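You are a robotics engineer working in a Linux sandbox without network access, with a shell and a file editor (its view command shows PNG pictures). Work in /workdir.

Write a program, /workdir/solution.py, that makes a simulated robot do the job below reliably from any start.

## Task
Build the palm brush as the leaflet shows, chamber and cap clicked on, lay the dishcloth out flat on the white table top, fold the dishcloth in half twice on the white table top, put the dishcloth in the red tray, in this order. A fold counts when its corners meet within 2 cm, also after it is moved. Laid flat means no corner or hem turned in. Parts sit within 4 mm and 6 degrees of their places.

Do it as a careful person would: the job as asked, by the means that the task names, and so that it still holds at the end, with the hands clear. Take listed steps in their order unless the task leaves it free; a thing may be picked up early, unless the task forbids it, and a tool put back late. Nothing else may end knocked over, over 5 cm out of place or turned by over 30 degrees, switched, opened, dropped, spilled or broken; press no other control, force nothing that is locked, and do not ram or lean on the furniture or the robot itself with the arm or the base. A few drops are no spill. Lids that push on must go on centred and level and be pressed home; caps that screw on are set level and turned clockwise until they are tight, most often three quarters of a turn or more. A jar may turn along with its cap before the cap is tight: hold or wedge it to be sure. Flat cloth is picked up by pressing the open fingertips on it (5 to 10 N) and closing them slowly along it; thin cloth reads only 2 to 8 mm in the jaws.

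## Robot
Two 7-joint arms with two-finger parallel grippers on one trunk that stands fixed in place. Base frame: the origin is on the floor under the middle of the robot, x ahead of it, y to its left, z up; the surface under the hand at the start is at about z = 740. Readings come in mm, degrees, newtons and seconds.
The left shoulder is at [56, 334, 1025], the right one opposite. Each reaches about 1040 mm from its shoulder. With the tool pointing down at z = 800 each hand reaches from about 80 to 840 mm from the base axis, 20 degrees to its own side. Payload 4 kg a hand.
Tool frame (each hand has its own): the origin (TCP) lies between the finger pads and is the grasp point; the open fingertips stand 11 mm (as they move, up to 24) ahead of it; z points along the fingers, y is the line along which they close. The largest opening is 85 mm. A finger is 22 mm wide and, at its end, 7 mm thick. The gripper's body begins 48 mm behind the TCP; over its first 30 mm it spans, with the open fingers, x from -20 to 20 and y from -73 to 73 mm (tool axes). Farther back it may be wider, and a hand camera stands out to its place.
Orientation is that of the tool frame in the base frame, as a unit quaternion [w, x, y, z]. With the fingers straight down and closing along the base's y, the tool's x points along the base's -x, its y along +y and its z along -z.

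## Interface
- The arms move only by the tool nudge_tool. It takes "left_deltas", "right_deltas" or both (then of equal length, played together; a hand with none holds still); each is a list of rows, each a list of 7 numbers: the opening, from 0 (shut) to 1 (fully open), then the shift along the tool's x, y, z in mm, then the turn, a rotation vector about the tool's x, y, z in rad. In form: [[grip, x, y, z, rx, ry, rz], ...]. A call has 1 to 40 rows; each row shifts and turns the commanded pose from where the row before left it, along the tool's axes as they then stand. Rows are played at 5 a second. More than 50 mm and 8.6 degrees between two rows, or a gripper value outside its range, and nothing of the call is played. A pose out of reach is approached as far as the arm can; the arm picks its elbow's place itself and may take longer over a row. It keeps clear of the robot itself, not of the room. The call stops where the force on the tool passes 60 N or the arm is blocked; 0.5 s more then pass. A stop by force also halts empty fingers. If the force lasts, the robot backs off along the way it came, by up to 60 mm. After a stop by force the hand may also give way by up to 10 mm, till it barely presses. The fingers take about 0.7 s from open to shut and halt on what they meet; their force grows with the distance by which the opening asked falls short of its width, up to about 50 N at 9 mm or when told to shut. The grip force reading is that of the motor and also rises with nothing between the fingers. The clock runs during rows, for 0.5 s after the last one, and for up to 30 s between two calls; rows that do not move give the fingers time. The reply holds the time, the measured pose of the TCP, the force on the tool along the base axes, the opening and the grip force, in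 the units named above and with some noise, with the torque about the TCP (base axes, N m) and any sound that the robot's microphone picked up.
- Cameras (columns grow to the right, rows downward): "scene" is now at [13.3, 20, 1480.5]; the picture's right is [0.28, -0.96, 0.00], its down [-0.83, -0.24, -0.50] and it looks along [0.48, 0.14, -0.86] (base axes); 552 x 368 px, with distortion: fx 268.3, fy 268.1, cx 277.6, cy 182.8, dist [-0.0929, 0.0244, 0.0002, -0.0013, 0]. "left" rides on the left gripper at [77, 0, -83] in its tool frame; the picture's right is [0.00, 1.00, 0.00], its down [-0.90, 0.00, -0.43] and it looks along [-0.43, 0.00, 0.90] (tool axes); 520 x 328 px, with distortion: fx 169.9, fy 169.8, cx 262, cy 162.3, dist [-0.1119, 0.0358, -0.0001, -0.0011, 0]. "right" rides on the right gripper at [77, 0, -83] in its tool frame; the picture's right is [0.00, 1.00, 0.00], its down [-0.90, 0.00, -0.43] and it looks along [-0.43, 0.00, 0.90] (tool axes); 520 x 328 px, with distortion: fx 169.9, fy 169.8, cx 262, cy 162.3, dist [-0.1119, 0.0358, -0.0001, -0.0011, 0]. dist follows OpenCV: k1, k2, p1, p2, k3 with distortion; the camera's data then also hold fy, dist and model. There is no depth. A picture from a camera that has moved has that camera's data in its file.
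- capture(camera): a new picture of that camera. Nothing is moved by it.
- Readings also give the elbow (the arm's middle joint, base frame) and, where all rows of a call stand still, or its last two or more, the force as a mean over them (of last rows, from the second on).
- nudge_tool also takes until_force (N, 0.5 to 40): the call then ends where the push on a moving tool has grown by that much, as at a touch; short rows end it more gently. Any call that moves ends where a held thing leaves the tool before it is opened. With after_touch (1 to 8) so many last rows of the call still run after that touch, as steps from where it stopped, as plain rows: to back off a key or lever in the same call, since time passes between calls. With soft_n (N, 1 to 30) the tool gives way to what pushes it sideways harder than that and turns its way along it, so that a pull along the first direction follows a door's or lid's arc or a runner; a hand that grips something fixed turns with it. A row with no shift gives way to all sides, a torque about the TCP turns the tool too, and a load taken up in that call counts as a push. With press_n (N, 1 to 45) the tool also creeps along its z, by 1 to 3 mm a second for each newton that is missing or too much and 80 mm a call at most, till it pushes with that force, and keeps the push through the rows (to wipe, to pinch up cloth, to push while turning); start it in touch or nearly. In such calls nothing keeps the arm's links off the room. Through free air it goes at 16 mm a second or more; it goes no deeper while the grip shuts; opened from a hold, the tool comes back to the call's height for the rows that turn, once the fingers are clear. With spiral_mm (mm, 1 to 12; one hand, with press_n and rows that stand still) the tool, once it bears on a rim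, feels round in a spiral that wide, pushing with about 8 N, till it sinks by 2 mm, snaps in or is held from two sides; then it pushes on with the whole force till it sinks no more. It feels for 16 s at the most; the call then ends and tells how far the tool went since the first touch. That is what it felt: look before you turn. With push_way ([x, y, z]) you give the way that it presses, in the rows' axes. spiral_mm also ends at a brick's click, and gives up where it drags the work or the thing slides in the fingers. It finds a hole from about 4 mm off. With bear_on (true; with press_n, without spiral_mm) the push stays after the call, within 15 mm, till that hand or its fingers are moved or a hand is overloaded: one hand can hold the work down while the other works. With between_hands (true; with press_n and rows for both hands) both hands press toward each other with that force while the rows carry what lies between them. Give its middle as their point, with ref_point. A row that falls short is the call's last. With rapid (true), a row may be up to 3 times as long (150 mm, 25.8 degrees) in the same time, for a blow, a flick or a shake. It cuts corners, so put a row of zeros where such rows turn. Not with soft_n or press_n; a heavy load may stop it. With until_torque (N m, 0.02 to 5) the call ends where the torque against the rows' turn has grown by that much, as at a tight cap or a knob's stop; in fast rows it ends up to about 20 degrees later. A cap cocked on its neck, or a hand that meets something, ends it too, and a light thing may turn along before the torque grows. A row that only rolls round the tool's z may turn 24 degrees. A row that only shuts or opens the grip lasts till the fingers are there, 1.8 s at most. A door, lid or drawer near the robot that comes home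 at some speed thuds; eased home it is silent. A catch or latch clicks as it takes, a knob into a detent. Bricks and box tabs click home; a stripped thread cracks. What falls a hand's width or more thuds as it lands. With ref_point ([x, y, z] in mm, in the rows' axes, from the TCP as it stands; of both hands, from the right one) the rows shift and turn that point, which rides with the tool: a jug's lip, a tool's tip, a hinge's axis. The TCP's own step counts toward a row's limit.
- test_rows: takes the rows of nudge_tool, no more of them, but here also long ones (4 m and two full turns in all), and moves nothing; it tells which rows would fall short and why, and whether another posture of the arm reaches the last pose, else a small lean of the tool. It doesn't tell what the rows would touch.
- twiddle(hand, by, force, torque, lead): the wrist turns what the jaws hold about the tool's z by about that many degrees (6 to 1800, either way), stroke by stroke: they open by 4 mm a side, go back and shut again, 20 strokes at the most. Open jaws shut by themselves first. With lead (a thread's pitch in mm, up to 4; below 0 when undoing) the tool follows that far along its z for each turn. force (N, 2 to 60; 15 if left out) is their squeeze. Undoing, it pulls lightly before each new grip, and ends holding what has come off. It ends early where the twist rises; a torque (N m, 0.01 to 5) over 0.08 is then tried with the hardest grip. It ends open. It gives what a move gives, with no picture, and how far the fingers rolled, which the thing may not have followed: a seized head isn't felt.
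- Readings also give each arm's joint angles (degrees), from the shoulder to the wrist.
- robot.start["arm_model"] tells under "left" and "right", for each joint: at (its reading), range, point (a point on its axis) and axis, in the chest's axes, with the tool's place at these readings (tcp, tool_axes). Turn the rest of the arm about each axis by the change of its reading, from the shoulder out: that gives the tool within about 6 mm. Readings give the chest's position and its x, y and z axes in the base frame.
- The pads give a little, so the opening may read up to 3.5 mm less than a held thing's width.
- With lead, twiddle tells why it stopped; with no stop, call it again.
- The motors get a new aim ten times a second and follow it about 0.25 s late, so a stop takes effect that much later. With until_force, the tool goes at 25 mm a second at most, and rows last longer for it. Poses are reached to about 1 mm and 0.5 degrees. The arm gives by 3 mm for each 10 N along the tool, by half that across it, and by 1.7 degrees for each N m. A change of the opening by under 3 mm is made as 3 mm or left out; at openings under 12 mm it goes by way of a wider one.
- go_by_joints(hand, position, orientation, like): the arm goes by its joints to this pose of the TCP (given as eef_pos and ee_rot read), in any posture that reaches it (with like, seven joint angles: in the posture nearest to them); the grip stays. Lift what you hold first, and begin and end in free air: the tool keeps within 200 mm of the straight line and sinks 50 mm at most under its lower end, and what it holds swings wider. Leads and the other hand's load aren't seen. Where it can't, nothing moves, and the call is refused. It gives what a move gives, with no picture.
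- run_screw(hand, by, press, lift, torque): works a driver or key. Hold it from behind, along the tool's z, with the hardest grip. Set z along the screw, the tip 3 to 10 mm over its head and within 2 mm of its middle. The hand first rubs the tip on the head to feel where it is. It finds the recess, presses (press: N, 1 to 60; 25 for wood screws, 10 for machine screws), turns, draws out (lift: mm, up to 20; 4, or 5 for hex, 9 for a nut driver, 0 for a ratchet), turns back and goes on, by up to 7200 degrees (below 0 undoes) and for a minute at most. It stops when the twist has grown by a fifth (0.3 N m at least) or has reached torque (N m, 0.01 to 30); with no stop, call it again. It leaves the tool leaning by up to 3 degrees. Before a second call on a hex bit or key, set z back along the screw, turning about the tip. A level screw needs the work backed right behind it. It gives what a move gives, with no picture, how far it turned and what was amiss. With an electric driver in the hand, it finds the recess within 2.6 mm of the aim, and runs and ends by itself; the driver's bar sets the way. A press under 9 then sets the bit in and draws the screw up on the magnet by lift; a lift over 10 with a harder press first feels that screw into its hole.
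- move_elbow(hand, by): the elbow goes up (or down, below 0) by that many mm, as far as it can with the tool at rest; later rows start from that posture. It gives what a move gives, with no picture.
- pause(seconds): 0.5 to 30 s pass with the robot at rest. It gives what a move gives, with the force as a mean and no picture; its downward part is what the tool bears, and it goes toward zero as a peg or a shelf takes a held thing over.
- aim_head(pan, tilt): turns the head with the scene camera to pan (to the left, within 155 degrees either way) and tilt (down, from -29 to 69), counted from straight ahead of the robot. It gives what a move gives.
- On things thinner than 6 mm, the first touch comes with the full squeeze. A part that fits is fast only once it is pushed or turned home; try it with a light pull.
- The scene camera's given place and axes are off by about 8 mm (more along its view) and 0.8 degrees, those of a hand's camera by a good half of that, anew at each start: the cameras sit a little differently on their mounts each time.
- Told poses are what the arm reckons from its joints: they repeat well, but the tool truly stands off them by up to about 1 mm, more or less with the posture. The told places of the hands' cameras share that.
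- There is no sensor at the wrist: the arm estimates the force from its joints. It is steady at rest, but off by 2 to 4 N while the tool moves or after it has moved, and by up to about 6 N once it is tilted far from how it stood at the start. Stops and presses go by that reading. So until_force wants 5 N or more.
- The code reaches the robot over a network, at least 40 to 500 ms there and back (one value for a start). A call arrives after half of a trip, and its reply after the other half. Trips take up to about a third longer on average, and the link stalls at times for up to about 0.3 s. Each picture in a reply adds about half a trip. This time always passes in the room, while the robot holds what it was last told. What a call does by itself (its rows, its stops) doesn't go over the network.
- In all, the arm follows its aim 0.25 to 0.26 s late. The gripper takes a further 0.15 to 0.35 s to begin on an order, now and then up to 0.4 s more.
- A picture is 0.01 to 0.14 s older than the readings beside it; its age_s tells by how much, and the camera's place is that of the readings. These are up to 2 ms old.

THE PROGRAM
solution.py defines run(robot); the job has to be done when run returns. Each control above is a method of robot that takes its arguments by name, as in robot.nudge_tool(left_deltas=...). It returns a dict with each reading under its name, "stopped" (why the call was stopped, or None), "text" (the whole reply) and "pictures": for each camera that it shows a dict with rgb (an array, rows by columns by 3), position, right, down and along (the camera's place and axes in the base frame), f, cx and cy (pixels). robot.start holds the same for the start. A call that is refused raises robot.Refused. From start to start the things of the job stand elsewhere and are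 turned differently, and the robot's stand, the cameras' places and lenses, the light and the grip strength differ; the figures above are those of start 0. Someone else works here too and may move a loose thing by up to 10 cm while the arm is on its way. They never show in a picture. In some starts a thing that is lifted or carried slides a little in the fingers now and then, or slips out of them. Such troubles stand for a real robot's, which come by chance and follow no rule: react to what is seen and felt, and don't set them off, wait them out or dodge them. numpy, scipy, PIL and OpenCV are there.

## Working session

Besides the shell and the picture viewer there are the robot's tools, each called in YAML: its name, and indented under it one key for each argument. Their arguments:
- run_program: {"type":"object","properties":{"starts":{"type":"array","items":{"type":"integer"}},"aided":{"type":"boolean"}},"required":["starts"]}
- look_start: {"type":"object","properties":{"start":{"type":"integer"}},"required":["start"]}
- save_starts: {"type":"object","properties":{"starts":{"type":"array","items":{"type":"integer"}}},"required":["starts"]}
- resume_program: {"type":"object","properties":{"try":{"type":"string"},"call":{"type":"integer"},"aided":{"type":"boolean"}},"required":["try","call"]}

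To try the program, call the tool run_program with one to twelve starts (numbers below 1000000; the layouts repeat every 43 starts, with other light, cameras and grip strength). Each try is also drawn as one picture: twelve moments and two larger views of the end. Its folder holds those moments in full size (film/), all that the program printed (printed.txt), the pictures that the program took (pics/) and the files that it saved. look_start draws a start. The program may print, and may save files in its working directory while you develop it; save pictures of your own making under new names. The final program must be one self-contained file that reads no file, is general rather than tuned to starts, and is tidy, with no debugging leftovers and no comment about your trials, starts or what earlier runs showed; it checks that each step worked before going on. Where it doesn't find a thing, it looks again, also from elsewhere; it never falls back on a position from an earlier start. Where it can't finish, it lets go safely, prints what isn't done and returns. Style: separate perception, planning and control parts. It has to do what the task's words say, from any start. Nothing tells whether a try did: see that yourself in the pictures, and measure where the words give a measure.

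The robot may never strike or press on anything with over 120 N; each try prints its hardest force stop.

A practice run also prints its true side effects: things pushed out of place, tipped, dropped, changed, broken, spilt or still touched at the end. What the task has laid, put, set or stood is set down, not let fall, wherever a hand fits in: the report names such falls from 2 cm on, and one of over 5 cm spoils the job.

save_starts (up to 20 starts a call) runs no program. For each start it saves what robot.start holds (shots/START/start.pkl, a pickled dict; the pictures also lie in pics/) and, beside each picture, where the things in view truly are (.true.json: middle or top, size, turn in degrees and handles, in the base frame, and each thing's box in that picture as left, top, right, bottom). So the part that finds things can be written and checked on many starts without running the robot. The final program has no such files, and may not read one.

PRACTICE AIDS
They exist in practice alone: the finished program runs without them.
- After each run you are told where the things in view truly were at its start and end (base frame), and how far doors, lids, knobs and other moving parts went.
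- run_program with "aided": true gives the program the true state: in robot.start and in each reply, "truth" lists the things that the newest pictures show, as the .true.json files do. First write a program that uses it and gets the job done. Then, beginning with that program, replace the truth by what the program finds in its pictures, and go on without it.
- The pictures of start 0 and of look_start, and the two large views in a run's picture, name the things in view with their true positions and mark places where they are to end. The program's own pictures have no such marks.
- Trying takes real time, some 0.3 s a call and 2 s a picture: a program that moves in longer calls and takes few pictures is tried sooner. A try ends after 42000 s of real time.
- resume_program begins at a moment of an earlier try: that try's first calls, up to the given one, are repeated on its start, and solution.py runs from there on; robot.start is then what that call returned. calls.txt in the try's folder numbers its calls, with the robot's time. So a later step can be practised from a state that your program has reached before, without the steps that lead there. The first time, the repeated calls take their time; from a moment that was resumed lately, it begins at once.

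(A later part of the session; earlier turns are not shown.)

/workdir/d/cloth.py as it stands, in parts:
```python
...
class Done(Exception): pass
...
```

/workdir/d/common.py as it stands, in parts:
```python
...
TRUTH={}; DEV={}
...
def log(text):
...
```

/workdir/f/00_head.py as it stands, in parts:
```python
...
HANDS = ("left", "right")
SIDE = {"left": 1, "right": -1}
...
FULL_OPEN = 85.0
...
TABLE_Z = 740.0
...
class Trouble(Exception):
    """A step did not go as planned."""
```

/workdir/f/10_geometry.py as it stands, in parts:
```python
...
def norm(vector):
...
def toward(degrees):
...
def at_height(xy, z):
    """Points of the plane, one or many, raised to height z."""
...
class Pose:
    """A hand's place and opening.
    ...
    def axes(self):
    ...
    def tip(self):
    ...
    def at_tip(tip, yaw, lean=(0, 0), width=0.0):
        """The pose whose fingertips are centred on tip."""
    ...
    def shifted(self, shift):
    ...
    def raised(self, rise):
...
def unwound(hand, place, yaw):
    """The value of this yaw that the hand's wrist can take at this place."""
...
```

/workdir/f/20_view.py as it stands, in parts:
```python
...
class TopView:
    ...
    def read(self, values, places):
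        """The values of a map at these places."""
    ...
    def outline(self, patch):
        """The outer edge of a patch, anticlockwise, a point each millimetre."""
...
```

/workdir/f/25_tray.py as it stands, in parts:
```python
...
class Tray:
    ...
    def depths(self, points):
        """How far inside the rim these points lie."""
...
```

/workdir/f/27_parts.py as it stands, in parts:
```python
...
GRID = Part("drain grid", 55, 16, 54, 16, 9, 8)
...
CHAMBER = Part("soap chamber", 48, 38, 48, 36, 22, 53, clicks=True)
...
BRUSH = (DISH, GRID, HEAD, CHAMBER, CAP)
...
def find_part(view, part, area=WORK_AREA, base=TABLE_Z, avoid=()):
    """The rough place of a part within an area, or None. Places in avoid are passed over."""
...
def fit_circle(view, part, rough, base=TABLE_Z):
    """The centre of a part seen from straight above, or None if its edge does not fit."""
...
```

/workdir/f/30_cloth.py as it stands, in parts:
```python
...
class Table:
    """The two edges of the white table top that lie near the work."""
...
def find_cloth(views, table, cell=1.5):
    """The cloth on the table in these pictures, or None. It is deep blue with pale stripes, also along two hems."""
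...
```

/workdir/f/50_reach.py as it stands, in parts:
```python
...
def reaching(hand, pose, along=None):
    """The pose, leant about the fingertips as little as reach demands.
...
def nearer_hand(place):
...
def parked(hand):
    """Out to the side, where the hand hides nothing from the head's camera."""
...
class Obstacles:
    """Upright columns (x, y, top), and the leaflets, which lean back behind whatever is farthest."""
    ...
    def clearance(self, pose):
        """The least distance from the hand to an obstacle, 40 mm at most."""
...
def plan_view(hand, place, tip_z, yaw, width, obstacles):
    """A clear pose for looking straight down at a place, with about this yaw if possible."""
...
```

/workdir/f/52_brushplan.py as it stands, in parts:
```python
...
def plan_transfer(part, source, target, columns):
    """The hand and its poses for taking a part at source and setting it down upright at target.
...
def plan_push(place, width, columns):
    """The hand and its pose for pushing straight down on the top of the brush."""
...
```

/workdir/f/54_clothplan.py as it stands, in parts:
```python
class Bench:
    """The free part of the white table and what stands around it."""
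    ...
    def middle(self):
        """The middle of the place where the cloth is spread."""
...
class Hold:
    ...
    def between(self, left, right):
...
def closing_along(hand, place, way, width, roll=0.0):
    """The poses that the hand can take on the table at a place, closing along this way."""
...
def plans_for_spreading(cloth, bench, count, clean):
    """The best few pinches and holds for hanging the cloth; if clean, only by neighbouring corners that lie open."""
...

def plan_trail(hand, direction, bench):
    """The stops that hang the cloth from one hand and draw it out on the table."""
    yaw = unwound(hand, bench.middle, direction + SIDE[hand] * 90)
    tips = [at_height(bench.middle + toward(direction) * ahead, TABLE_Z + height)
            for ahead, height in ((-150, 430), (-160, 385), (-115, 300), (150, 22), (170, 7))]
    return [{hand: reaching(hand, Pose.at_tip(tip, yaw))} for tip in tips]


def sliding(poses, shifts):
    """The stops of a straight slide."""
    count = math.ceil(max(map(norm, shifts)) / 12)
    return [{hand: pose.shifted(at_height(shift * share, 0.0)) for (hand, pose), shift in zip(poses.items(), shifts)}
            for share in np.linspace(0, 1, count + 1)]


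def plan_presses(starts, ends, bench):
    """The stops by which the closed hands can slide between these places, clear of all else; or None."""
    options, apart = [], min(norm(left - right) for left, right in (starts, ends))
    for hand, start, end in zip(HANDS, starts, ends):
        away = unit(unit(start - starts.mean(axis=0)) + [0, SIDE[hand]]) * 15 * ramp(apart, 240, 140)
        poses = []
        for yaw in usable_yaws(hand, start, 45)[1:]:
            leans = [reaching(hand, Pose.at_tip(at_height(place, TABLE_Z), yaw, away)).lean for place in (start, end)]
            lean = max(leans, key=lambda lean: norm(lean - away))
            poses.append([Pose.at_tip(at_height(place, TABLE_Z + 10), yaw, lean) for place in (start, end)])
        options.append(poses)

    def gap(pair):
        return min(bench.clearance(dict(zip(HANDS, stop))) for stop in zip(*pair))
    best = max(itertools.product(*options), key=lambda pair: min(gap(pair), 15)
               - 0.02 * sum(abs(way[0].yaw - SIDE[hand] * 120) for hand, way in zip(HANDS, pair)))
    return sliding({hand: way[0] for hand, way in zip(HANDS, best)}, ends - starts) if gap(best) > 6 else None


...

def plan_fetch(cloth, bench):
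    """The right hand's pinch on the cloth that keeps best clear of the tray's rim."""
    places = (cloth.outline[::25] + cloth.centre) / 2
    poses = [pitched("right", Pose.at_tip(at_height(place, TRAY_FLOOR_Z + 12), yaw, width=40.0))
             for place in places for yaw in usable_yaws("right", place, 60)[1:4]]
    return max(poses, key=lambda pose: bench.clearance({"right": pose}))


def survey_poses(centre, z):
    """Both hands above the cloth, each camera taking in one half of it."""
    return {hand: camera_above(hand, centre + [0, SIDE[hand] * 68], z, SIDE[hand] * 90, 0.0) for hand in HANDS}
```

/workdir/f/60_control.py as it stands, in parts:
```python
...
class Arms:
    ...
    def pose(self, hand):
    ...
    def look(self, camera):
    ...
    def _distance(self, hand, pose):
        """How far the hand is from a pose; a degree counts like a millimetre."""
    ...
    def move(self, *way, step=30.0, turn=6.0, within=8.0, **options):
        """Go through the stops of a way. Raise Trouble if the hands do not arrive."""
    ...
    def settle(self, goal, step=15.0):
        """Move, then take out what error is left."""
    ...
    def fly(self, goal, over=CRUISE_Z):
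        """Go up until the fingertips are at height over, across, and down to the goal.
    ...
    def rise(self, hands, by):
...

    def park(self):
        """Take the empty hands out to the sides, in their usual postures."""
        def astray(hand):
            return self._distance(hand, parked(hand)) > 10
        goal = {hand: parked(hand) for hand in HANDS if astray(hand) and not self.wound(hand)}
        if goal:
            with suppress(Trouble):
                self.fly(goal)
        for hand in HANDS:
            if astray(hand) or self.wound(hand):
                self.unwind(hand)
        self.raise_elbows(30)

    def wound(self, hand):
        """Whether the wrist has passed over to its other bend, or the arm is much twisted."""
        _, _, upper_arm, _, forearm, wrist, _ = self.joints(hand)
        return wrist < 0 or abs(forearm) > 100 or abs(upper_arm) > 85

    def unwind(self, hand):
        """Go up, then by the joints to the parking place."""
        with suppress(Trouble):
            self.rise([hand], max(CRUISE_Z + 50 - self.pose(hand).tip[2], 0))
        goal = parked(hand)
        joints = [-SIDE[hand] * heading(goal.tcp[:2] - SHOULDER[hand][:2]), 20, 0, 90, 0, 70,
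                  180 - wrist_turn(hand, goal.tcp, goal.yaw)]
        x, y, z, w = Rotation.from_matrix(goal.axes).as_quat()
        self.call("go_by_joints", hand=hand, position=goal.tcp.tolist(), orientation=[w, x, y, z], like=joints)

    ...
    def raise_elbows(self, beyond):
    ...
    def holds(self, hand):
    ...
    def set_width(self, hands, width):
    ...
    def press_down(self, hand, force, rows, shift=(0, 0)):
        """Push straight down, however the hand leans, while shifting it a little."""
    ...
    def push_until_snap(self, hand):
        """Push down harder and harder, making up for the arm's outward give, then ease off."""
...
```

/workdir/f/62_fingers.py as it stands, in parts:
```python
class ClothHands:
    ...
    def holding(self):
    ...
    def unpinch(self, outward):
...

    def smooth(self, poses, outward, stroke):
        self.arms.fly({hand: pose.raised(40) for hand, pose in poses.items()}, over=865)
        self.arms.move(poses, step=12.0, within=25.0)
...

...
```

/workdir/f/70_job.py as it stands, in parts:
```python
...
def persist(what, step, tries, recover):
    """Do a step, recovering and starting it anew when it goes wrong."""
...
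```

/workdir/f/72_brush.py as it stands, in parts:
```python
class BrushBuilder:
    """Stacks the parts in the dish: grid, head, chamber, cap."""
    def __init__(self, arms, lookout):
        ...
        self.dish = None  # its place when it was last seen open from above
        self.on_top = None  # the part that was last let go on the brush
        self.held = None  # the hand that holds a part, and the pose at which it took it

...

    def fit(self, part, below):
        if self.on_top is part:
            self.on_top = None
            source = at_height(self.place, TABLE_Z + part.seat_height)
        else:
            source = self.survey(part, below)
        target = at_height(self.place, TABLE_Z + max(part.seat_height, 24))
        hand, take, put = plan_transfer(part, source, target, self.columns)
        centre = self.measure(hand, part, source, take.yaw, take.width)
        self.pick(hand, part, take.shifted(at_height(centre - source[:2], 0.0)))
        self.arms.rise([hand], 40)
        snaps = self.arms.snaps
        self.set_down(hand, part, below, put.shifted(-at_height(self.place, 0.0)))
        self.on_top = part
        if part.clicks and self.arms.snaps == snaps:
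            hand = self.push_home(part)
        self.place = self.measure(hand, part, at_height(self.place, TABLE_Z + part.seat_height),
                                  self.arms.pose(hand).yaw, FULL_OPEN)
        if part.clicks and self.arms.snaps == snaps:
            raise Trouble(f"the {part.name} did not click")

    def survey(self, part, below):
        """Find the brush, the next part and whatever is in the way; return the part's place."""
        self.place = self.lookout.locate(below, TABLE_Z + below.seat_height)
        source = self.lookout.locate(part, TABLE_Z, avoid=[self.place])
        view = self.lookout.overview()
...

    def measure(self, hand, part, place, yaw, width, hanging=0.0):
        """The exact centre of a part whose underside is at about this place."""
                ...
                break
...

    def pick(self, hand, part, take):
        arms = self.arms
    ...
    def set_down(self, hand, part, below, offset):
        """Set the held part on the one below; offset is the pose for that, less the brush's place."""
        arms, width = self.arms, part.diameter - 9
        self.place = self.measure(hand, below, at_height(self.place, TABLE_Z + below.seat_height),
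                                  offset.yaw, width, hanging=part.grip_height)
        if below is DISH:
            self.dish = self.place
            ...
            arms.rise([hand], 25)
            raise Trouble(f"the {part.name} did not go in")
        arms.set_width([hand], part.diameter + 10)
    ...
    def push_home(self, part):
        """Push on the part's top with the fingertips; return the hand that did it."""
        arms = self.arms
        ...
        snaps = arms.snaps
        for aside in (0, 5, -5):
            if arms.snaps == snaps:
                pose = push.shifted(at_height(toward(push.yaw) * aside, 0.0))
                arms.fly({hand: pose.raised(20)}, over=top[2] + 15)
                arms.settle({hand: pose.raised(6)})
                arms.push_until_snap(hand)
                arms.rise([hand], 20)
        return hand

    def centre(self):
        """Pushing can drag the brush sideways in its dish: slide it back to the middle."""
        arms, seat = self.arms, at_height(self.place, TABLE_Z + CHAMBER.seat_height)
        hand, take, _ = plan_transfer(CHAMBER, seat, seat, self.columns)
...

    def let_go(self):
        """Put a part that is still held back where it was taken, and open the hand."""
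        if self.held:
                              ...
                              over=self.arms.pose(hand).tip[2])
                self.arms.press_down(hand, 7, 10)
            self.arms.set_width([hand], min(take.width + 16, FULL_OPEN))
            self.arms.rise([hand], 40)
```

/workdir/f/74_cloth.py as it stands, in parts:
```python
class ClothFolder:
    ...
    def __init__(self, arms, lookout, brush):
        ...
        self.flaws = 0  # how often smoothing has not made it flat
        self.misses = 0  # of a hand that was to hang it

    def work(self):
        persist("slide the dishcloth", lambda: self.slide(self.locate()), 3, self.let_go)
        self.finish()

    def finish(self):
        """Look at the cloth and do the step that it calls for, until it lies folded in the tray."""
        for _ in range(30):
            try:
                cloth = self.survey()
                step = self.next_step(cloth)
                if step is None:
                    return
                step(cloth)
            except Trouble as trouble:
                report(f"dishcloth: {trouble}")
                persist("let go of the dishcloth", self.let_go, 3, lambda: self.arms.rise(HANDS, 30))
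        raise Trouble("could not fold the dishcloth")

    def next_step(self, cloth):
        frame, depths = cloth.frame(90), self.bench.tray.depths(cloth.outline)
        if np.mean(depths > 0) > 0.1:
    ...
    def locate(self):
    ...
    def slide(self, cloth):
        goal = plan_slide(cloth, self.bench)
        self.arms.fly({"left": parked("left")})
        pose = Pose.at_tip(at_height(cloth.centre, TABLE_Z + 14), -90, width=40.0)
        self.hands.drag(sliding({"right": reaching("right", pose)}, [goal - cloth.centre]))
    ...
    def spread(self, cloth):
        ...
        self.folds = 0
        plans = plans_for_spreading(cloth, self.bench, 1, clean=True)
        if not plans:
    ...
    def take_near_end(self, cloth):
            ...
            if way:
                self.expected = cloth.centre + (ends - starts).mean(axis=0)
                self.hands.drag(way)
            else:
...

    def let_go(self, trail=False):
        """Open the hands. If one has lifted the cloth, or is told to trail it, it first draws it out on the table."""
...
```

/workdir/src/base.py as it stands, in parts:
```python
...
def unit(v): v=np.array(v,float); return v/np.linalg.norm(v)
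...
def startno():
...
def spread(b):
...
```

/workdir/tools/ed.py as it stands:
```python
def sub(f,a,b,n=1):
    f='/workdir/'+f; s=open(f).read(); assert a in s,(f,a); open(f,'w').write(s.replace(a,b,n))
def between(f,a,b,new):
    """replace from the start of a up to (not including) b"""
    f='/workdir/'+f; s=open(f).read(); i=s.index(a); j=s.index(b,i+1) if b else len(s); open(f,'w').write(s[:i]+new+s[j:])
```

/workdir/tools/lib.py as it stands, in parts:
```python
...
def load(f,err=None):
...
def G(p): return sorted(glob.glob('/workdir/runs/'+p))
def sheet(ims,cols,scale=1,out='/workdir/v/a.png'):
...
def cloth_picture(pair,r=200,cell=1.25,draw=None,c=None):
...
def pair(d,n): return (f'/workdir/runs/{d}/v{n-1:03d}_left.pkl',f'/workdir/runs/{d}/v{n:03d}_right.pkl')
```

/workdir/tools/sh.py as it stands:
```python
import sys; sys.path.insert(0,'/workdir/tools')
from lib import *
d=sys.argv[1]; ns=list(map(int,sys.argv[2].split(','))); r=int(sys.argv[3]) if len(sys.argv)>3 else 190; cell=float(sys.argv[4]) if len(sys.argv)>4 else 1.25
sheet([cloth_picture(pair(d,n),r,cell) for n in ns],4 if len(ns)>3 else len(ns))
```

```bash
cd /workdir; python tools/f3.py 137 | cut -c1-190; python - <<'P'
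import sys; sys.path.insert(0,'tools')
from lib import *
d=pickle.load(open('runs/138_start112/bench.pkl','rb'))
b=Bench(Table(**d['table']),Tray(d['tray']['centre'],d['tray']['yaw']),d['brush'])
def draw(im,P,vs):
    c=find_cloth(vs,b.table); p=plan_fetch(c,b); print(p.tip,p.yaw,b.clearance({'right':p}))
    for q in c.outline[::4]: cv2.circle(im,P(q),0,(255,255,0),-1)
    cv2.line(im,P(p.tip+p.axes[:,1]*20),P(p.tip-p.axes[:,1]*20),(0,255,0),1)
pr=pair('138_start112',72)
sheet([cloth_picture(pr,160,1,draw),load(pr[1]).rgb],2)
P
```

```text
101 apex near-tip (-1,-22,12) (0,-27,11) span 86 far (1,0) after (1,0) rel (-5,1) (-4,2) final (-2,2) (0,-1) (3,0)
102 apex near-tip (-1,-15,15) (0,-18,16) span 96 far (-7,4) after (3,1) rel (-5,-1) (-5,-2) final (3,-7) (4,-7) (7,-7)
103 apex near-tip (0,-18,10) (1,-22,12) span 93 far (-6,-2) after (1,0) rel (-1,3) (0,1) final (0,4) (3,0) (1,1)
104 apex near-tip (0,-18,6) (0,-21,11) span 95 far (-7,-2) after (0,0) rel (-3,11) (1,11) final (1,-5) (4,-7) (-2,0)
105 apex near-tip (-2,-14,13) (-1,-18,13) span 101 far (-14,-4) after (2,0) rel (-6,0) (-5,-1) final (-2,2) (0,-1) (4,-4)
106 apex near-tip (0,-19,12) (0,-22,15) span 92 far (-2,-1) after (0,0) rel (-3,1) (-1,2) final (0,4) (1,0) (0,2)
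107 apex near-tip (-1,-17,14) (0,-21,15) span 93 far (-2,1) after (1,1) rel (-3,-2) (-3,-4) final (1,0) (3,-1) (6,-2)
108 apex near-tip (-1,-21,12) (-1,-24,16) span 89 far (-2,0) after (3,1) rel (-9,2) (-6,3) final (-3,-2) (0,-7) (1,-5)
109 apex near-tip (-2,-18,11) (-1,-22,12) span 94 far (-7,-1) after (1,0) rel (3,5) (4,3) final (7,-10) (8,-10) (2,-2)
110 apex near-tip (0,-16,14) (0,-20,15) span 90 far (-6,0) after (0,-2) rel (-6,-1) (-6,-3) final (0,-6) (1,-6) (2,-9)
[306.21 -95.93 756.  ] -91.44789743936339 13.966796006297137
```

View /workdir/v/a.png

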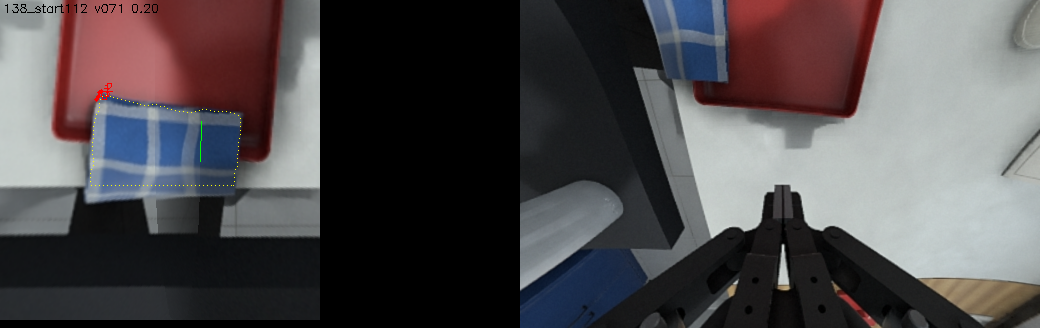

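```bash
cd /workdir && grep -E "SEEN|take|held|diag" runs/138_start113/log.txt | cut -c1-160 | head -12; python tools/sh.py 138_start113 43,45,47,51,55,61,63,65 180 1.2
```

```text
95 c56 v18   ! ['stopped in row 8 (left hand): the held thing left the tool; the commanded pose is now the measured one']
265 c166 v39 SEEN 0.34 top 57 sides [82,119,167,218] z [1,1,9,1] | a0.34 [163,139,108,183] [3,2,8,0] spread
276 c173 v41 SEEN 0.55 top 51 sides [188,123,205,287] z [1,1,6,1] | a0.54 [238,287,212,129] [1,20,38,0] spread
276 c173 v41    take c3 d3 deep c2 d4 shal way -1
303 c180 v41   held w2.8 f33 w2.0 f38 like 0.00
325 c191 v43 SEEN 0.99 top 9 sides [295,293,289,291] z [1,1,9,3] | a0.98 [298,293,287,293] [2,2,9,2] smooth
354 c204 v45 SEEN 1.0 top 7 sides [297,295,295,290] z [1,1,7,3] | a0.99 [296,294,293,295] [0,2,9,1] square
354 c204 v45   diag seen 8 true 4
364 c211 v47 SEEN 0.99 top 7 sides [295,293,293,292] z [1,1,7,4] | a0.98 [299,294,291,293] [1,4,9,1] fold_once
375 c218 v49   held w2.5 f38 w2.0 f38 like 0.98
395 c227 v51 SEEN 0.5 top 19 gaps [-1,-1,3] [1,0,-8] | a0.49 [145,306,143,300] [2,6,16,0] fold_again
410 c234 v53 SEEN 0.5 top 20 gaps [-1,-3,3] [1,-1,-10] | a0.50 [146,311,142,301] [2,7,16,0] fold_again
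```

View /workdir/v/a.png

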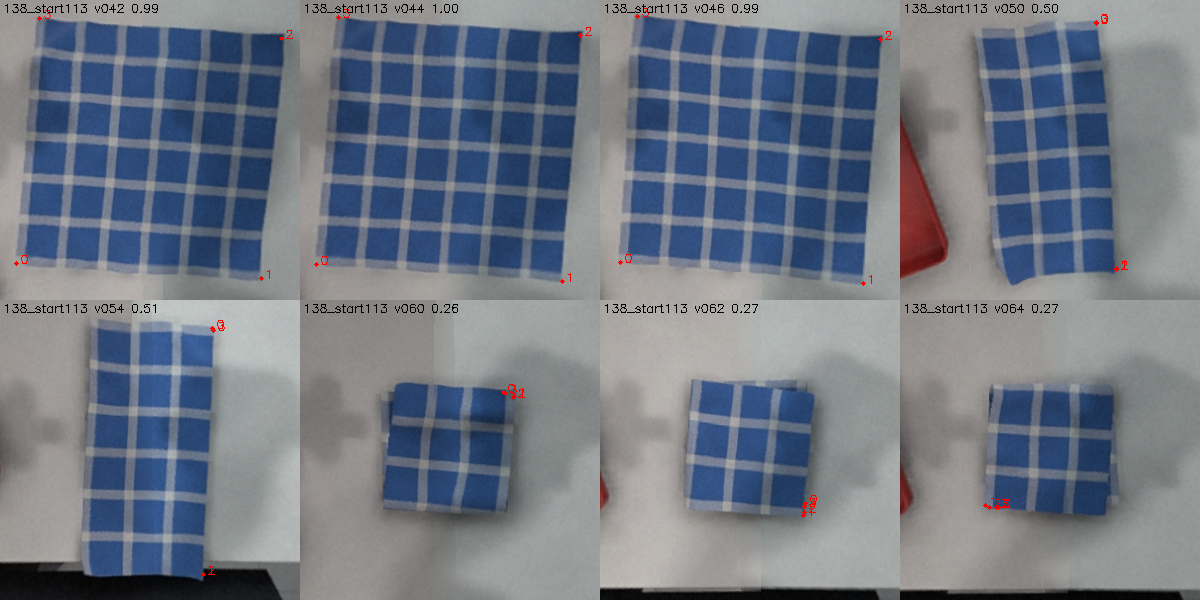

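```bash
cd /workdir && cp -r f src/f_137 && python - <<'P'
import sys; sys.path.insert(0,'tools')
from ed import *
# ---- control
between('f/60_control.py','    def park(self):','    def wound(self, hand):','''    def park(self, hands=HANDS):
        """Take the empty hands out to the sides, in their usual postures."""
        def astray(hand):
            return self._distance(hand, parked(hand)) > 10
        goal = {hand: parked(hand) for hand in hands if astray(hand) and not self.wound(hand)}
        if goal:
            with suppress(Trouble):
                self.fly(goal)
        for hand in hands:
            if astray(hand) or self.wound(hand):
                self.unwind(hand, parked(hand))
        self.raise_elbows(30)

''')
sub('f/60_control.py','''    def unwind(self, hand):
        """Go up, then by the joints to the parking place."""''','''    def unwind(self, hand, goal):
        """Go up, then by the joints to the goal, in the usual posture."""''')
sub('f/60_control.py','''        goal = parked(hand)
        joints =''','''        joints =''')
# ---- planning
between('f/54_clothplan.py','def plan_fetch(','def survey_poses','''def plan_fetch(cloth, bench):
    """The right hand's pinch on the cloth that keeps farthest from the tray's rim and closes along it."""
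    tray, places = bench.tray, cloth.centre + (cloth.outline - cloth.centre) * 0.7
    place = places[np.abs(tray.depths(places)).argmax()]
    along = tray.axes[np.abs(tray.axes @ (place - tray.centre)).argmin()]
    poses = [pose.raised(14) for pose in closing_along("right", place, along, 36.0)]
    poses = [pose for pose in poses if bench.clearance({"right": pose}) > 3]
    if not poses:
        raise Trouble("there is no room to take the cloth off the tray")
    return poses[0]


''')
sub('f/54_clothplan.py','''    options, apart = [], min(norm(left - right) for left, right in (starts, ends))
''','''    if any(left[1] < right[1] - 50 for left, right in (starts, ends)):
        return None  # the arms would cross
    options, apart = [], min(norm(left - right) for left, right in (starts, ends))
''')
# ---- cloth job
between('f/74_cloth.py','    def work(self):','    def next_step(','''    def work(self):
        persist("slide the dishcloth", lambda: self.slide(self.locate()), 3, self.recover)
        self.finish()

    def finish(self):
        for _ in range(40):
            self.setbacks = 0
            if persist("go on with the dishcloth", self.advance, 5, self.recover):
                return
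        raise Trouble("the dishcloth does not come to lie as it should")

    def advance(self):
        """Look at the cloth and do the step that it calls for; return whether it lies folded in the tray."""
        cloth = self.survey()
        step = self.next_step(cloth)
        if step:
            step(cloth)
        return step is None

''')
sub('f/74_cloth.py','''        self.misses = 0  # of a hand that was to hang it
''','''        self.misses = 0  # of a hand that was to hang it
        self.setbacks = 0  # how often the present step has gone wrong
''')
sub('f/74_cloth.py','''plans = plans_for_spreading(cloth, self.bench, 1, clean=True)''','''plans = plans_for_spreading(cloth, self.bench, 1 + self.setbacks, clean=True)''')
sub('f/74_cloth.py','''            if way:
                self.expected = cloth.centre + (ends''','''            if way and self.setbacks % 2 == 0:
                self.expected = cloth.centre + (ends''')
sub('f/74_cloth.py','''        self.arms.fly({"left": parked("left")})
        self.arms.fly({"right": pose.raised(50)})''','''        self.arms.park(["left"])
        self.arms.fly({"right": pose.raised(50)})''')
s=open('f/74_cloth.py').read(); i=s.index('    def let_go(self, trail=False):')
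open('f/74_cloth.py','w').write(s[:i]+'''    # Recovering

    def recover(self):
        self.setbacks += 1
        persist("let go of the dishcloth", self.let_go, 3, lambda: self.arms.rise(HANDS, 30))

    def let_go(self, trail=False):
        """Open the hands. If one has lifted the cloth, or is told to trail it, it first draws it out on the table."""
        arms = self.arms
        high = [hand for hand in self.hands.holding() if trail or arms.pose(hand).tip[2] > TABLE_Z + 60][-1:]
        free = [hand for hand in HANDS if hand not in high]
        with suppress(Trouble):
            arms.set_width(free, 35)
            arms.rise(free, 40)
        for hand in high:
            self.expected, self.folds, self.draws = self.bench.middle, 0, 0
            arms.park(free)
            self.hands.trail(hand, plan_trail(hand, self.bench))
''')
between('f/54_clothplan.py','def plan_trail(','def sliding(','''def plan_trail(hand, bench):
    """The poses that hang the cloth from one hand and draw it out on the table."""
    direction = -50
    yaw = unwound(hand, bench.middle, direction + SIDE[hand] * 90)
    tips = [at_height(bench.middle + toward(direction) * ahead, TABLE_Z + height)
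            for ahead, height in ((-150, 430), (-160, 385), (-115, 300), (90, 22), (110, 7))]
    return [reaching(hand, Pose.at_tip(tip, yaw)) for tip in tips]


''')
sub('f/62_fingers.py','''    def smooth(self, poses, outward, stroke):''','''    def trail(self, hand, poses):
        """Lift the cloth with one hand, lay it down along these poses and let go."""
        arms = self.arms
        with suppress(Trouble):
            arms.rise([hand], poses[1].tip[2] - arms.pose(hand).tip[2])
        if arms.wound(hand):
            arms.unwind(hand, poses[0])
        arms.move(*({hand: pose} for pose in poses), step=20.0)
        self.unpinch({hand: unit(poses[-1].tip[:2] - poses[0].tip[:2])})

    def smooth(self, poses, outward, stroke):''')
# ---- brush
sub('f/72_brush.py','''        self.on_top = None  # the part that was last let go on the brush
''','''        self.source = None  # where the present part stood on the table
        self.on_top = None  # the part that was last let go or lost over the brush
''')
between('f/72_brush.py','    def fit(self, part, below):','    def survey(','''    def fit(self, part, below):
        astray = self.find_on_top(part) if self.on_top is part else None
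        if astray is not None and part is GRID:
            return self.tamp(astray)
        if astray is not None:
            self.take_off(part, astray)
        self.on_top, self.source = None, self.survey(part, below)
        target = at_height(self.place, TABLE_Z + max(part.seat_height, 24))
        hand, take, put = plan_transfer(part, self.source, target, self.columns)
        centre = self.measure(hand, part, self.source, take.yaw, take.width)
        self.pick(hand, part, take.shifted(at_height(centre - self.source[:2], 0.0)))
        self.arms.rise([hand], 40)
        snaps = self.arms.snaps
        self.set_down(hand, part, below, put.shifted(-at_height(self.place, 0.0)))
        if part.clicks and self.arms.snaps == snaps:
            hand = self.push_home(part)
        self.place = self.measure(hand, part, self.seat(part), self.arms.pose(hand).yaw, FULL_OPEN)
        if part.clicks and self.arms.snaps == snaps:
            raise Trouble(f"the {part.name} did not click")
        return None

    def seat(self, part):
        return at_height(self.place, TABLE_Z + part.seat_height)

''')
P
sed -n '/def set_down/,/def push_home/p' f/72_brush.py >/dev/null; grep -h -B1 -A1 "left the tool" runs/*/log.txt 2>/dev/null | grep -E "slipped|left the tool" | cut -c1-110 | grep -B1 slipped | head -30
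```

```text
88 c54 v18   ! ['stopped in row 3 (left hand): the held thing left the tool; the commanded pose is now the mea
90 c57 v19 fit the bristle head: the bristle head slipped out of the fingers
--
104 c57 v18   ! ['stopped in row 5 (left hand): the held thing left the tool; the commanded pose is now the me
105 c59 v19 fit the bristle head: the bristle head slipped out of the fingers
--
217 c125 v32   ! ['stopped in row 1 (left hand): the held thing left the tool; the commanded pose is now the m
218 c127 v33 fit the push cap: the push cap slipped out of the fingers
--
156 c84 v24   ! ['stopped in row 3 (right hand): the held thing left the tool; the commanded pose is now the m
160 c87 v25 fit the soap chamber: the soap chamber slipped out of the fingers
68 c34 v14   ! ['stopped in row 5 (left hand): the held thing left the tool; the commanded pose is now the mea
71 c36 v15 fit the drain grid: the drain grid slipped out of the fingers
--
95 c56 v18   ! ['stopped in row 8 (left hand): the held thing left the tool; the commanded pose is now the mea
96 c58 v19 fit the bristle head: the bristle head slipped out of the fingers
```

```bash
cd /workdir && python - <<'P'
import sys; sys.path.insert(0,'tools')
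from ed import *
p='f/72_brush.py'
sub(p,'''        self.on_top = None  # the part that was last let go or lost over the brush
''','''        self.lifted = None  # the part that was last taken up and not put back
''')
between(p,'    def fit(self, part, below):','    def seat(','''    def fit(self, part, below):
        if self.lifted is part and self.salvage(part):
            return
        self.source = self.survey(part, below)
        target = at_height(self.place, TABLE_Z + max(part.seat_height, 24))
        hand, take, put = plan_transfer(part, self.source, target, self.columns)
        centre = self.measure(hand, part, self.source, take.yaw, take.width)
        self.pick(hand, part, take.shifted(at_height(centre - self.source[:2], 0.0)))
        self.lifted, snaps = part, self.arms.snaps
        self.arms.rise([hand], 40)
        self.set_down(hand, part, below, put.shifted(-at_height(self.place, 0.0)))
        if part.clicks and self.arms.snaps == snaps:
            hand = self.push_home(part)
        try:
            self.place = self.measure(hand, part, self.seat(part), self.arms.pose(hand).yaw, FULL_OPEN)
        except Trouble:
            if not part.clicks:  # a click is proof enough
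                raise

''')
between(p,'    def measure(self','    def pick(','''    def look_down(self, hand, part, place, yaw, width, hanging=0.0):
        """A picture from straight above a part whose underside is at this place."""
        tip_z = max(place[2] + part.height + 15, TABLE_Z + 65) + hanging
        pose = plan_view(hand, place[:2], tip_z, yaw, width, Obstacles(self.columns, place[:2]))
        self.arms.fly({hand: pose}, over=max(tip_z, self.columns[:, 2].max() + 15 + hanging))
        return self.arms.look(hand)

    def measure(self, hand, part, place, yaw, width, hanging=0.0):
        """The exact centre of a part whose underside is at about this place."""
        for _ in range(3):
            view = self.look_down(hand, part, place, yaw, width, hanging)
            rough = find_part(view, part, (place[:2] - 25, place[:2] + 25), place[2])
            centre = fit_circle(view, part, place[:2] if rough is None else rough, place[2])
            if centre is None:
                break
            if norm(centre - view.position[:2]) < 14:
                return centre
            place = at_height(centre, place[2])
        raise Trouble(f"the {part.name} is not where it was seen")

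''')
sub(p,'''        self.place = self.measure(hand, below, at_height(self.place, TABLE_Z + below.seat_height),
                                  offset.yaw, width, hanging=part.grip_height)
''','''        self.place = self.measure(hand, below, self.seat(below), offset.yaw, width, hanging=part.grip_height)
''')
sub(p,'''            raise Trouble(f"the {part.name} did not go in")''','''            raise Trouble(f"the {part.name} {'did not go in' if arms.holds(hand) else 'slipped onto the brush'}")''')
sub(p,'''        """Push on the part's top with the fingertips; return the hand that did it."""''','''        """Push on the part's top with the fingertips until it clicks; return the hand that did it."""''')
between(p,'''        for aside in (0, 5, -5):''','''    def centre(self):''','''        for aside in (0, 5, -5):
            pose = push.shifted(at_height(toward(push.yaw) * aside, 0.0))
            arms.fly({hand: pose.raised(20)}, over=top[2] + 15)
            arms.settle({hand: pose.raised(6)})
            arms.push_until_snap(hand)
            arms.rise([hand], 20)
            if arms.snaps > snaps:
                return hand
        raise Trouble(f"the {part.name} did not click")

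''')
sub(p,'''arms, seat = self.arms, at_height(self.place, TABLE_Z + CHAMBER.seat_height)''','''arms, seat = self.arms, self.seat(CHAMBER)''')
sub(p,'''    def let_go(self):
''','''    # Recovering

    def salvage(self, part):
        """Deal with a part that may have been left on the brush; return whether it now sits in its place."""
        hand, seat = nearer_hand(self.place), self.seat(part)
        self.arms.park()
        view = self.look_down(hand, part, seat, parked(hand).yaw, FULL_OPEN, hanging=20.0)
        place = find_part(view, part, (self.place - 25, self.place + 25), seat[2])
        if part is GRID:
            return self.tamp(self.place if place is None else place)
        if place is not None:
            self.take_off(part, at_height(place, seat[2] + 2))
        return False

    def tamp(self, place):
        """No finger fits in beside the grid, so press it down and to the dish's middle; return whether it is there."""
        arms, top = self.arms, TABLE_Z + GRID.seat_height + GRID.height
        hand, push = plan_push(at_height(place, top), 0.0, self.columns)
        arms.fly({hand: push.raised(35)}, over=arms.pose(hand).tip[2])
        arms.press_down(hand, 8, 18)
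        arms.press_down(hand, 8, 6, self.place - place if arms.pose(hand).tip[2] > top + 3 else (0, 0))
        short = arms.pose(hand).tip[2] - push.tip[2]
        arms.rise([hand], 50)
        if short > 3:
            raise Trouble("the drain grid sits askew in the dish")
        return short > -8

    def take_off(self, part, place):
        """Lift a part off the brush and stand it where it came from."""
        hand, take, put = plan_transfer(part, place, self.source, self.columns)
        self.arms.park([other for other in HANDS if other != hand])
        self.arms.fly({hand: take.raised(60)})
        self.pick(hand, part, take)
        self.held = hand, put.spread(part.diameter)
        self.arms.rise([hand], 45)
        self.let_go()

    def let_go(self):
''')
sub(p,'''                self.arms.press_down(hand, 7, 10)
''','''                self.arms.press_down(hand, 7, 12)
                self.lifted = None if self.arms.holds(hand) and take.tip[2] < TABLE_Z + 35 else self.lifted
''')
P
python - <<'P'
import sys; sys.path.insert(0,'tools')
from lib import *
import collections
R=collections.defaultdict(list)
for f in G('13[37]_start*/v0[1-3]*_[lr]*.pkl'):
    v=load(f); T=v.truth
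    if 'drip dish' not in T: continue
    d=np.array(T['drip dish']['centre'][:2])
    if norm(v.position[:2]-d)>16: continue
    on=[norm(np.array(T[p.name]['centre'][:2])-d)<6 for p in BRUSH]
    k=max(i for i,o in enumerate(on) if o)
    for p in BRUSH[max(k,1):k+2]:
        r=find_part(v,p,(d-25,d+25),740+p.seat_height)
        R[p.name,p is BRUSH[k]].append(-1 if r is None else norm(r-d))
for k,x in sorted(R.items()): x=np.array(x); print(k,len(x),'found',(x>=0).sum(),'max err %.1f'%x.max())
P
```

```text
('bristle head', False) 40 found 0 max err -1.0
('bristle head', True) 41 found 41 max err 9.0
('drain grid', False) 21 found 0 max err -1.0
('drain grid', True) 40 found 40 max err 7.1
('push cap', False) 41 found 0 max err -1.0
('push cap', True) 55 found 55 max err 9.0
('soap chamber', False) 41 found 0 max err -1.0
('soap chamber', True) 41 found 41 max err 5.6
```

```bash
cd /workdir && python - <<'P'
import sys; sys.path.insert(0,'tools')
from ed import *
p='f/72_brush.py'
sub(p,'''                self.lifted = None if self.arms.holds(hand) and take.tip[2] < TABLE_Z + 35 else self.lifted
''','')
sub(p,'the part that was last taken up and not put back','the part that was last taken up')
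between(p,'''        place = find_part(view, part, (self.place - 25''','''    def take_off(''','''        rough = find_part(view, part, (self.place - 25, self.place + 25), seat[2])
        if rough is None:
            return False
        centre = fit_circle(view, part, rough, seat[2])
        place = (rough + self.place) / 2 if centre is None else centre
        if part is GRID:
            self.tamp(place)
        else:
            self.take_off(part, at_height(place, seat[2] + 2))
        return part is GRID

    def tamp(self, place):
        """No finger fits in beside the grid, so press it down and toward the dish's middle."""
        arms = self.arms
        hand, push = plan_push(at_height(place, TABLE_Z + GRID.seat_height + GRID.height), 0.0, self.columns)
        arms.fly({hand: push.raised(35)}, over=arms.pose(hand).tip[2])
        arms.press_down(hand, 8, 18)
        if arms.pose(hand).tip[2] > push.tip[2] + 3:
            arms.press_down(hand, 8, 6, self.place - place)
        short = arms.pose(hand).tip[2] - push.tip[2]
        arms.rise([hand], 50)
        if short > 3:
            raise Trouble("the drain grid sits askew in the dish")

''')
P
cat > d/ib.py <<'P'
# fault injection for the brush: every part is dropped once over the brush, a little off centre
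import random
random.seed(startno()); HITB=set()
_sd=BrushBuilder.set_down
def _set(s,hand,part,below,offset):
    A=s.arms; pd=A.press_down
    def drop(h,*a):
        del A.press_down; HITB.add(part.name); off=toward(random.uniform(0,360))*random.uniform(1.5,4.5)
        A.move({h:A.pose(h).shifted(at_height(off,0.))}); w=A.asked_width[h]
        A.set_width([h],part.diameter+14); A.rise([h],30); A.set_width([h],w); A.look(h); A.look('scene')
        t=TRUTH[part.name]; log(f"INJECT {part.name[-4:]} {norm(off):.1f} z{t['centre'][2]-740-part.seat_height-part.height/2:+.0f} t{t.get('tilt')}")
    if part.name not in HITB: A.press_down=drop
    try: _sd(s,hand,part,below,offset)
    finally: vars(A).pop('press_down',None)
BrushBuilder.set_down=_set
def _stop(s): raise Done()
_w=_stop
P
./mk cloth full stat tl ib
```

```text
(no output)
```

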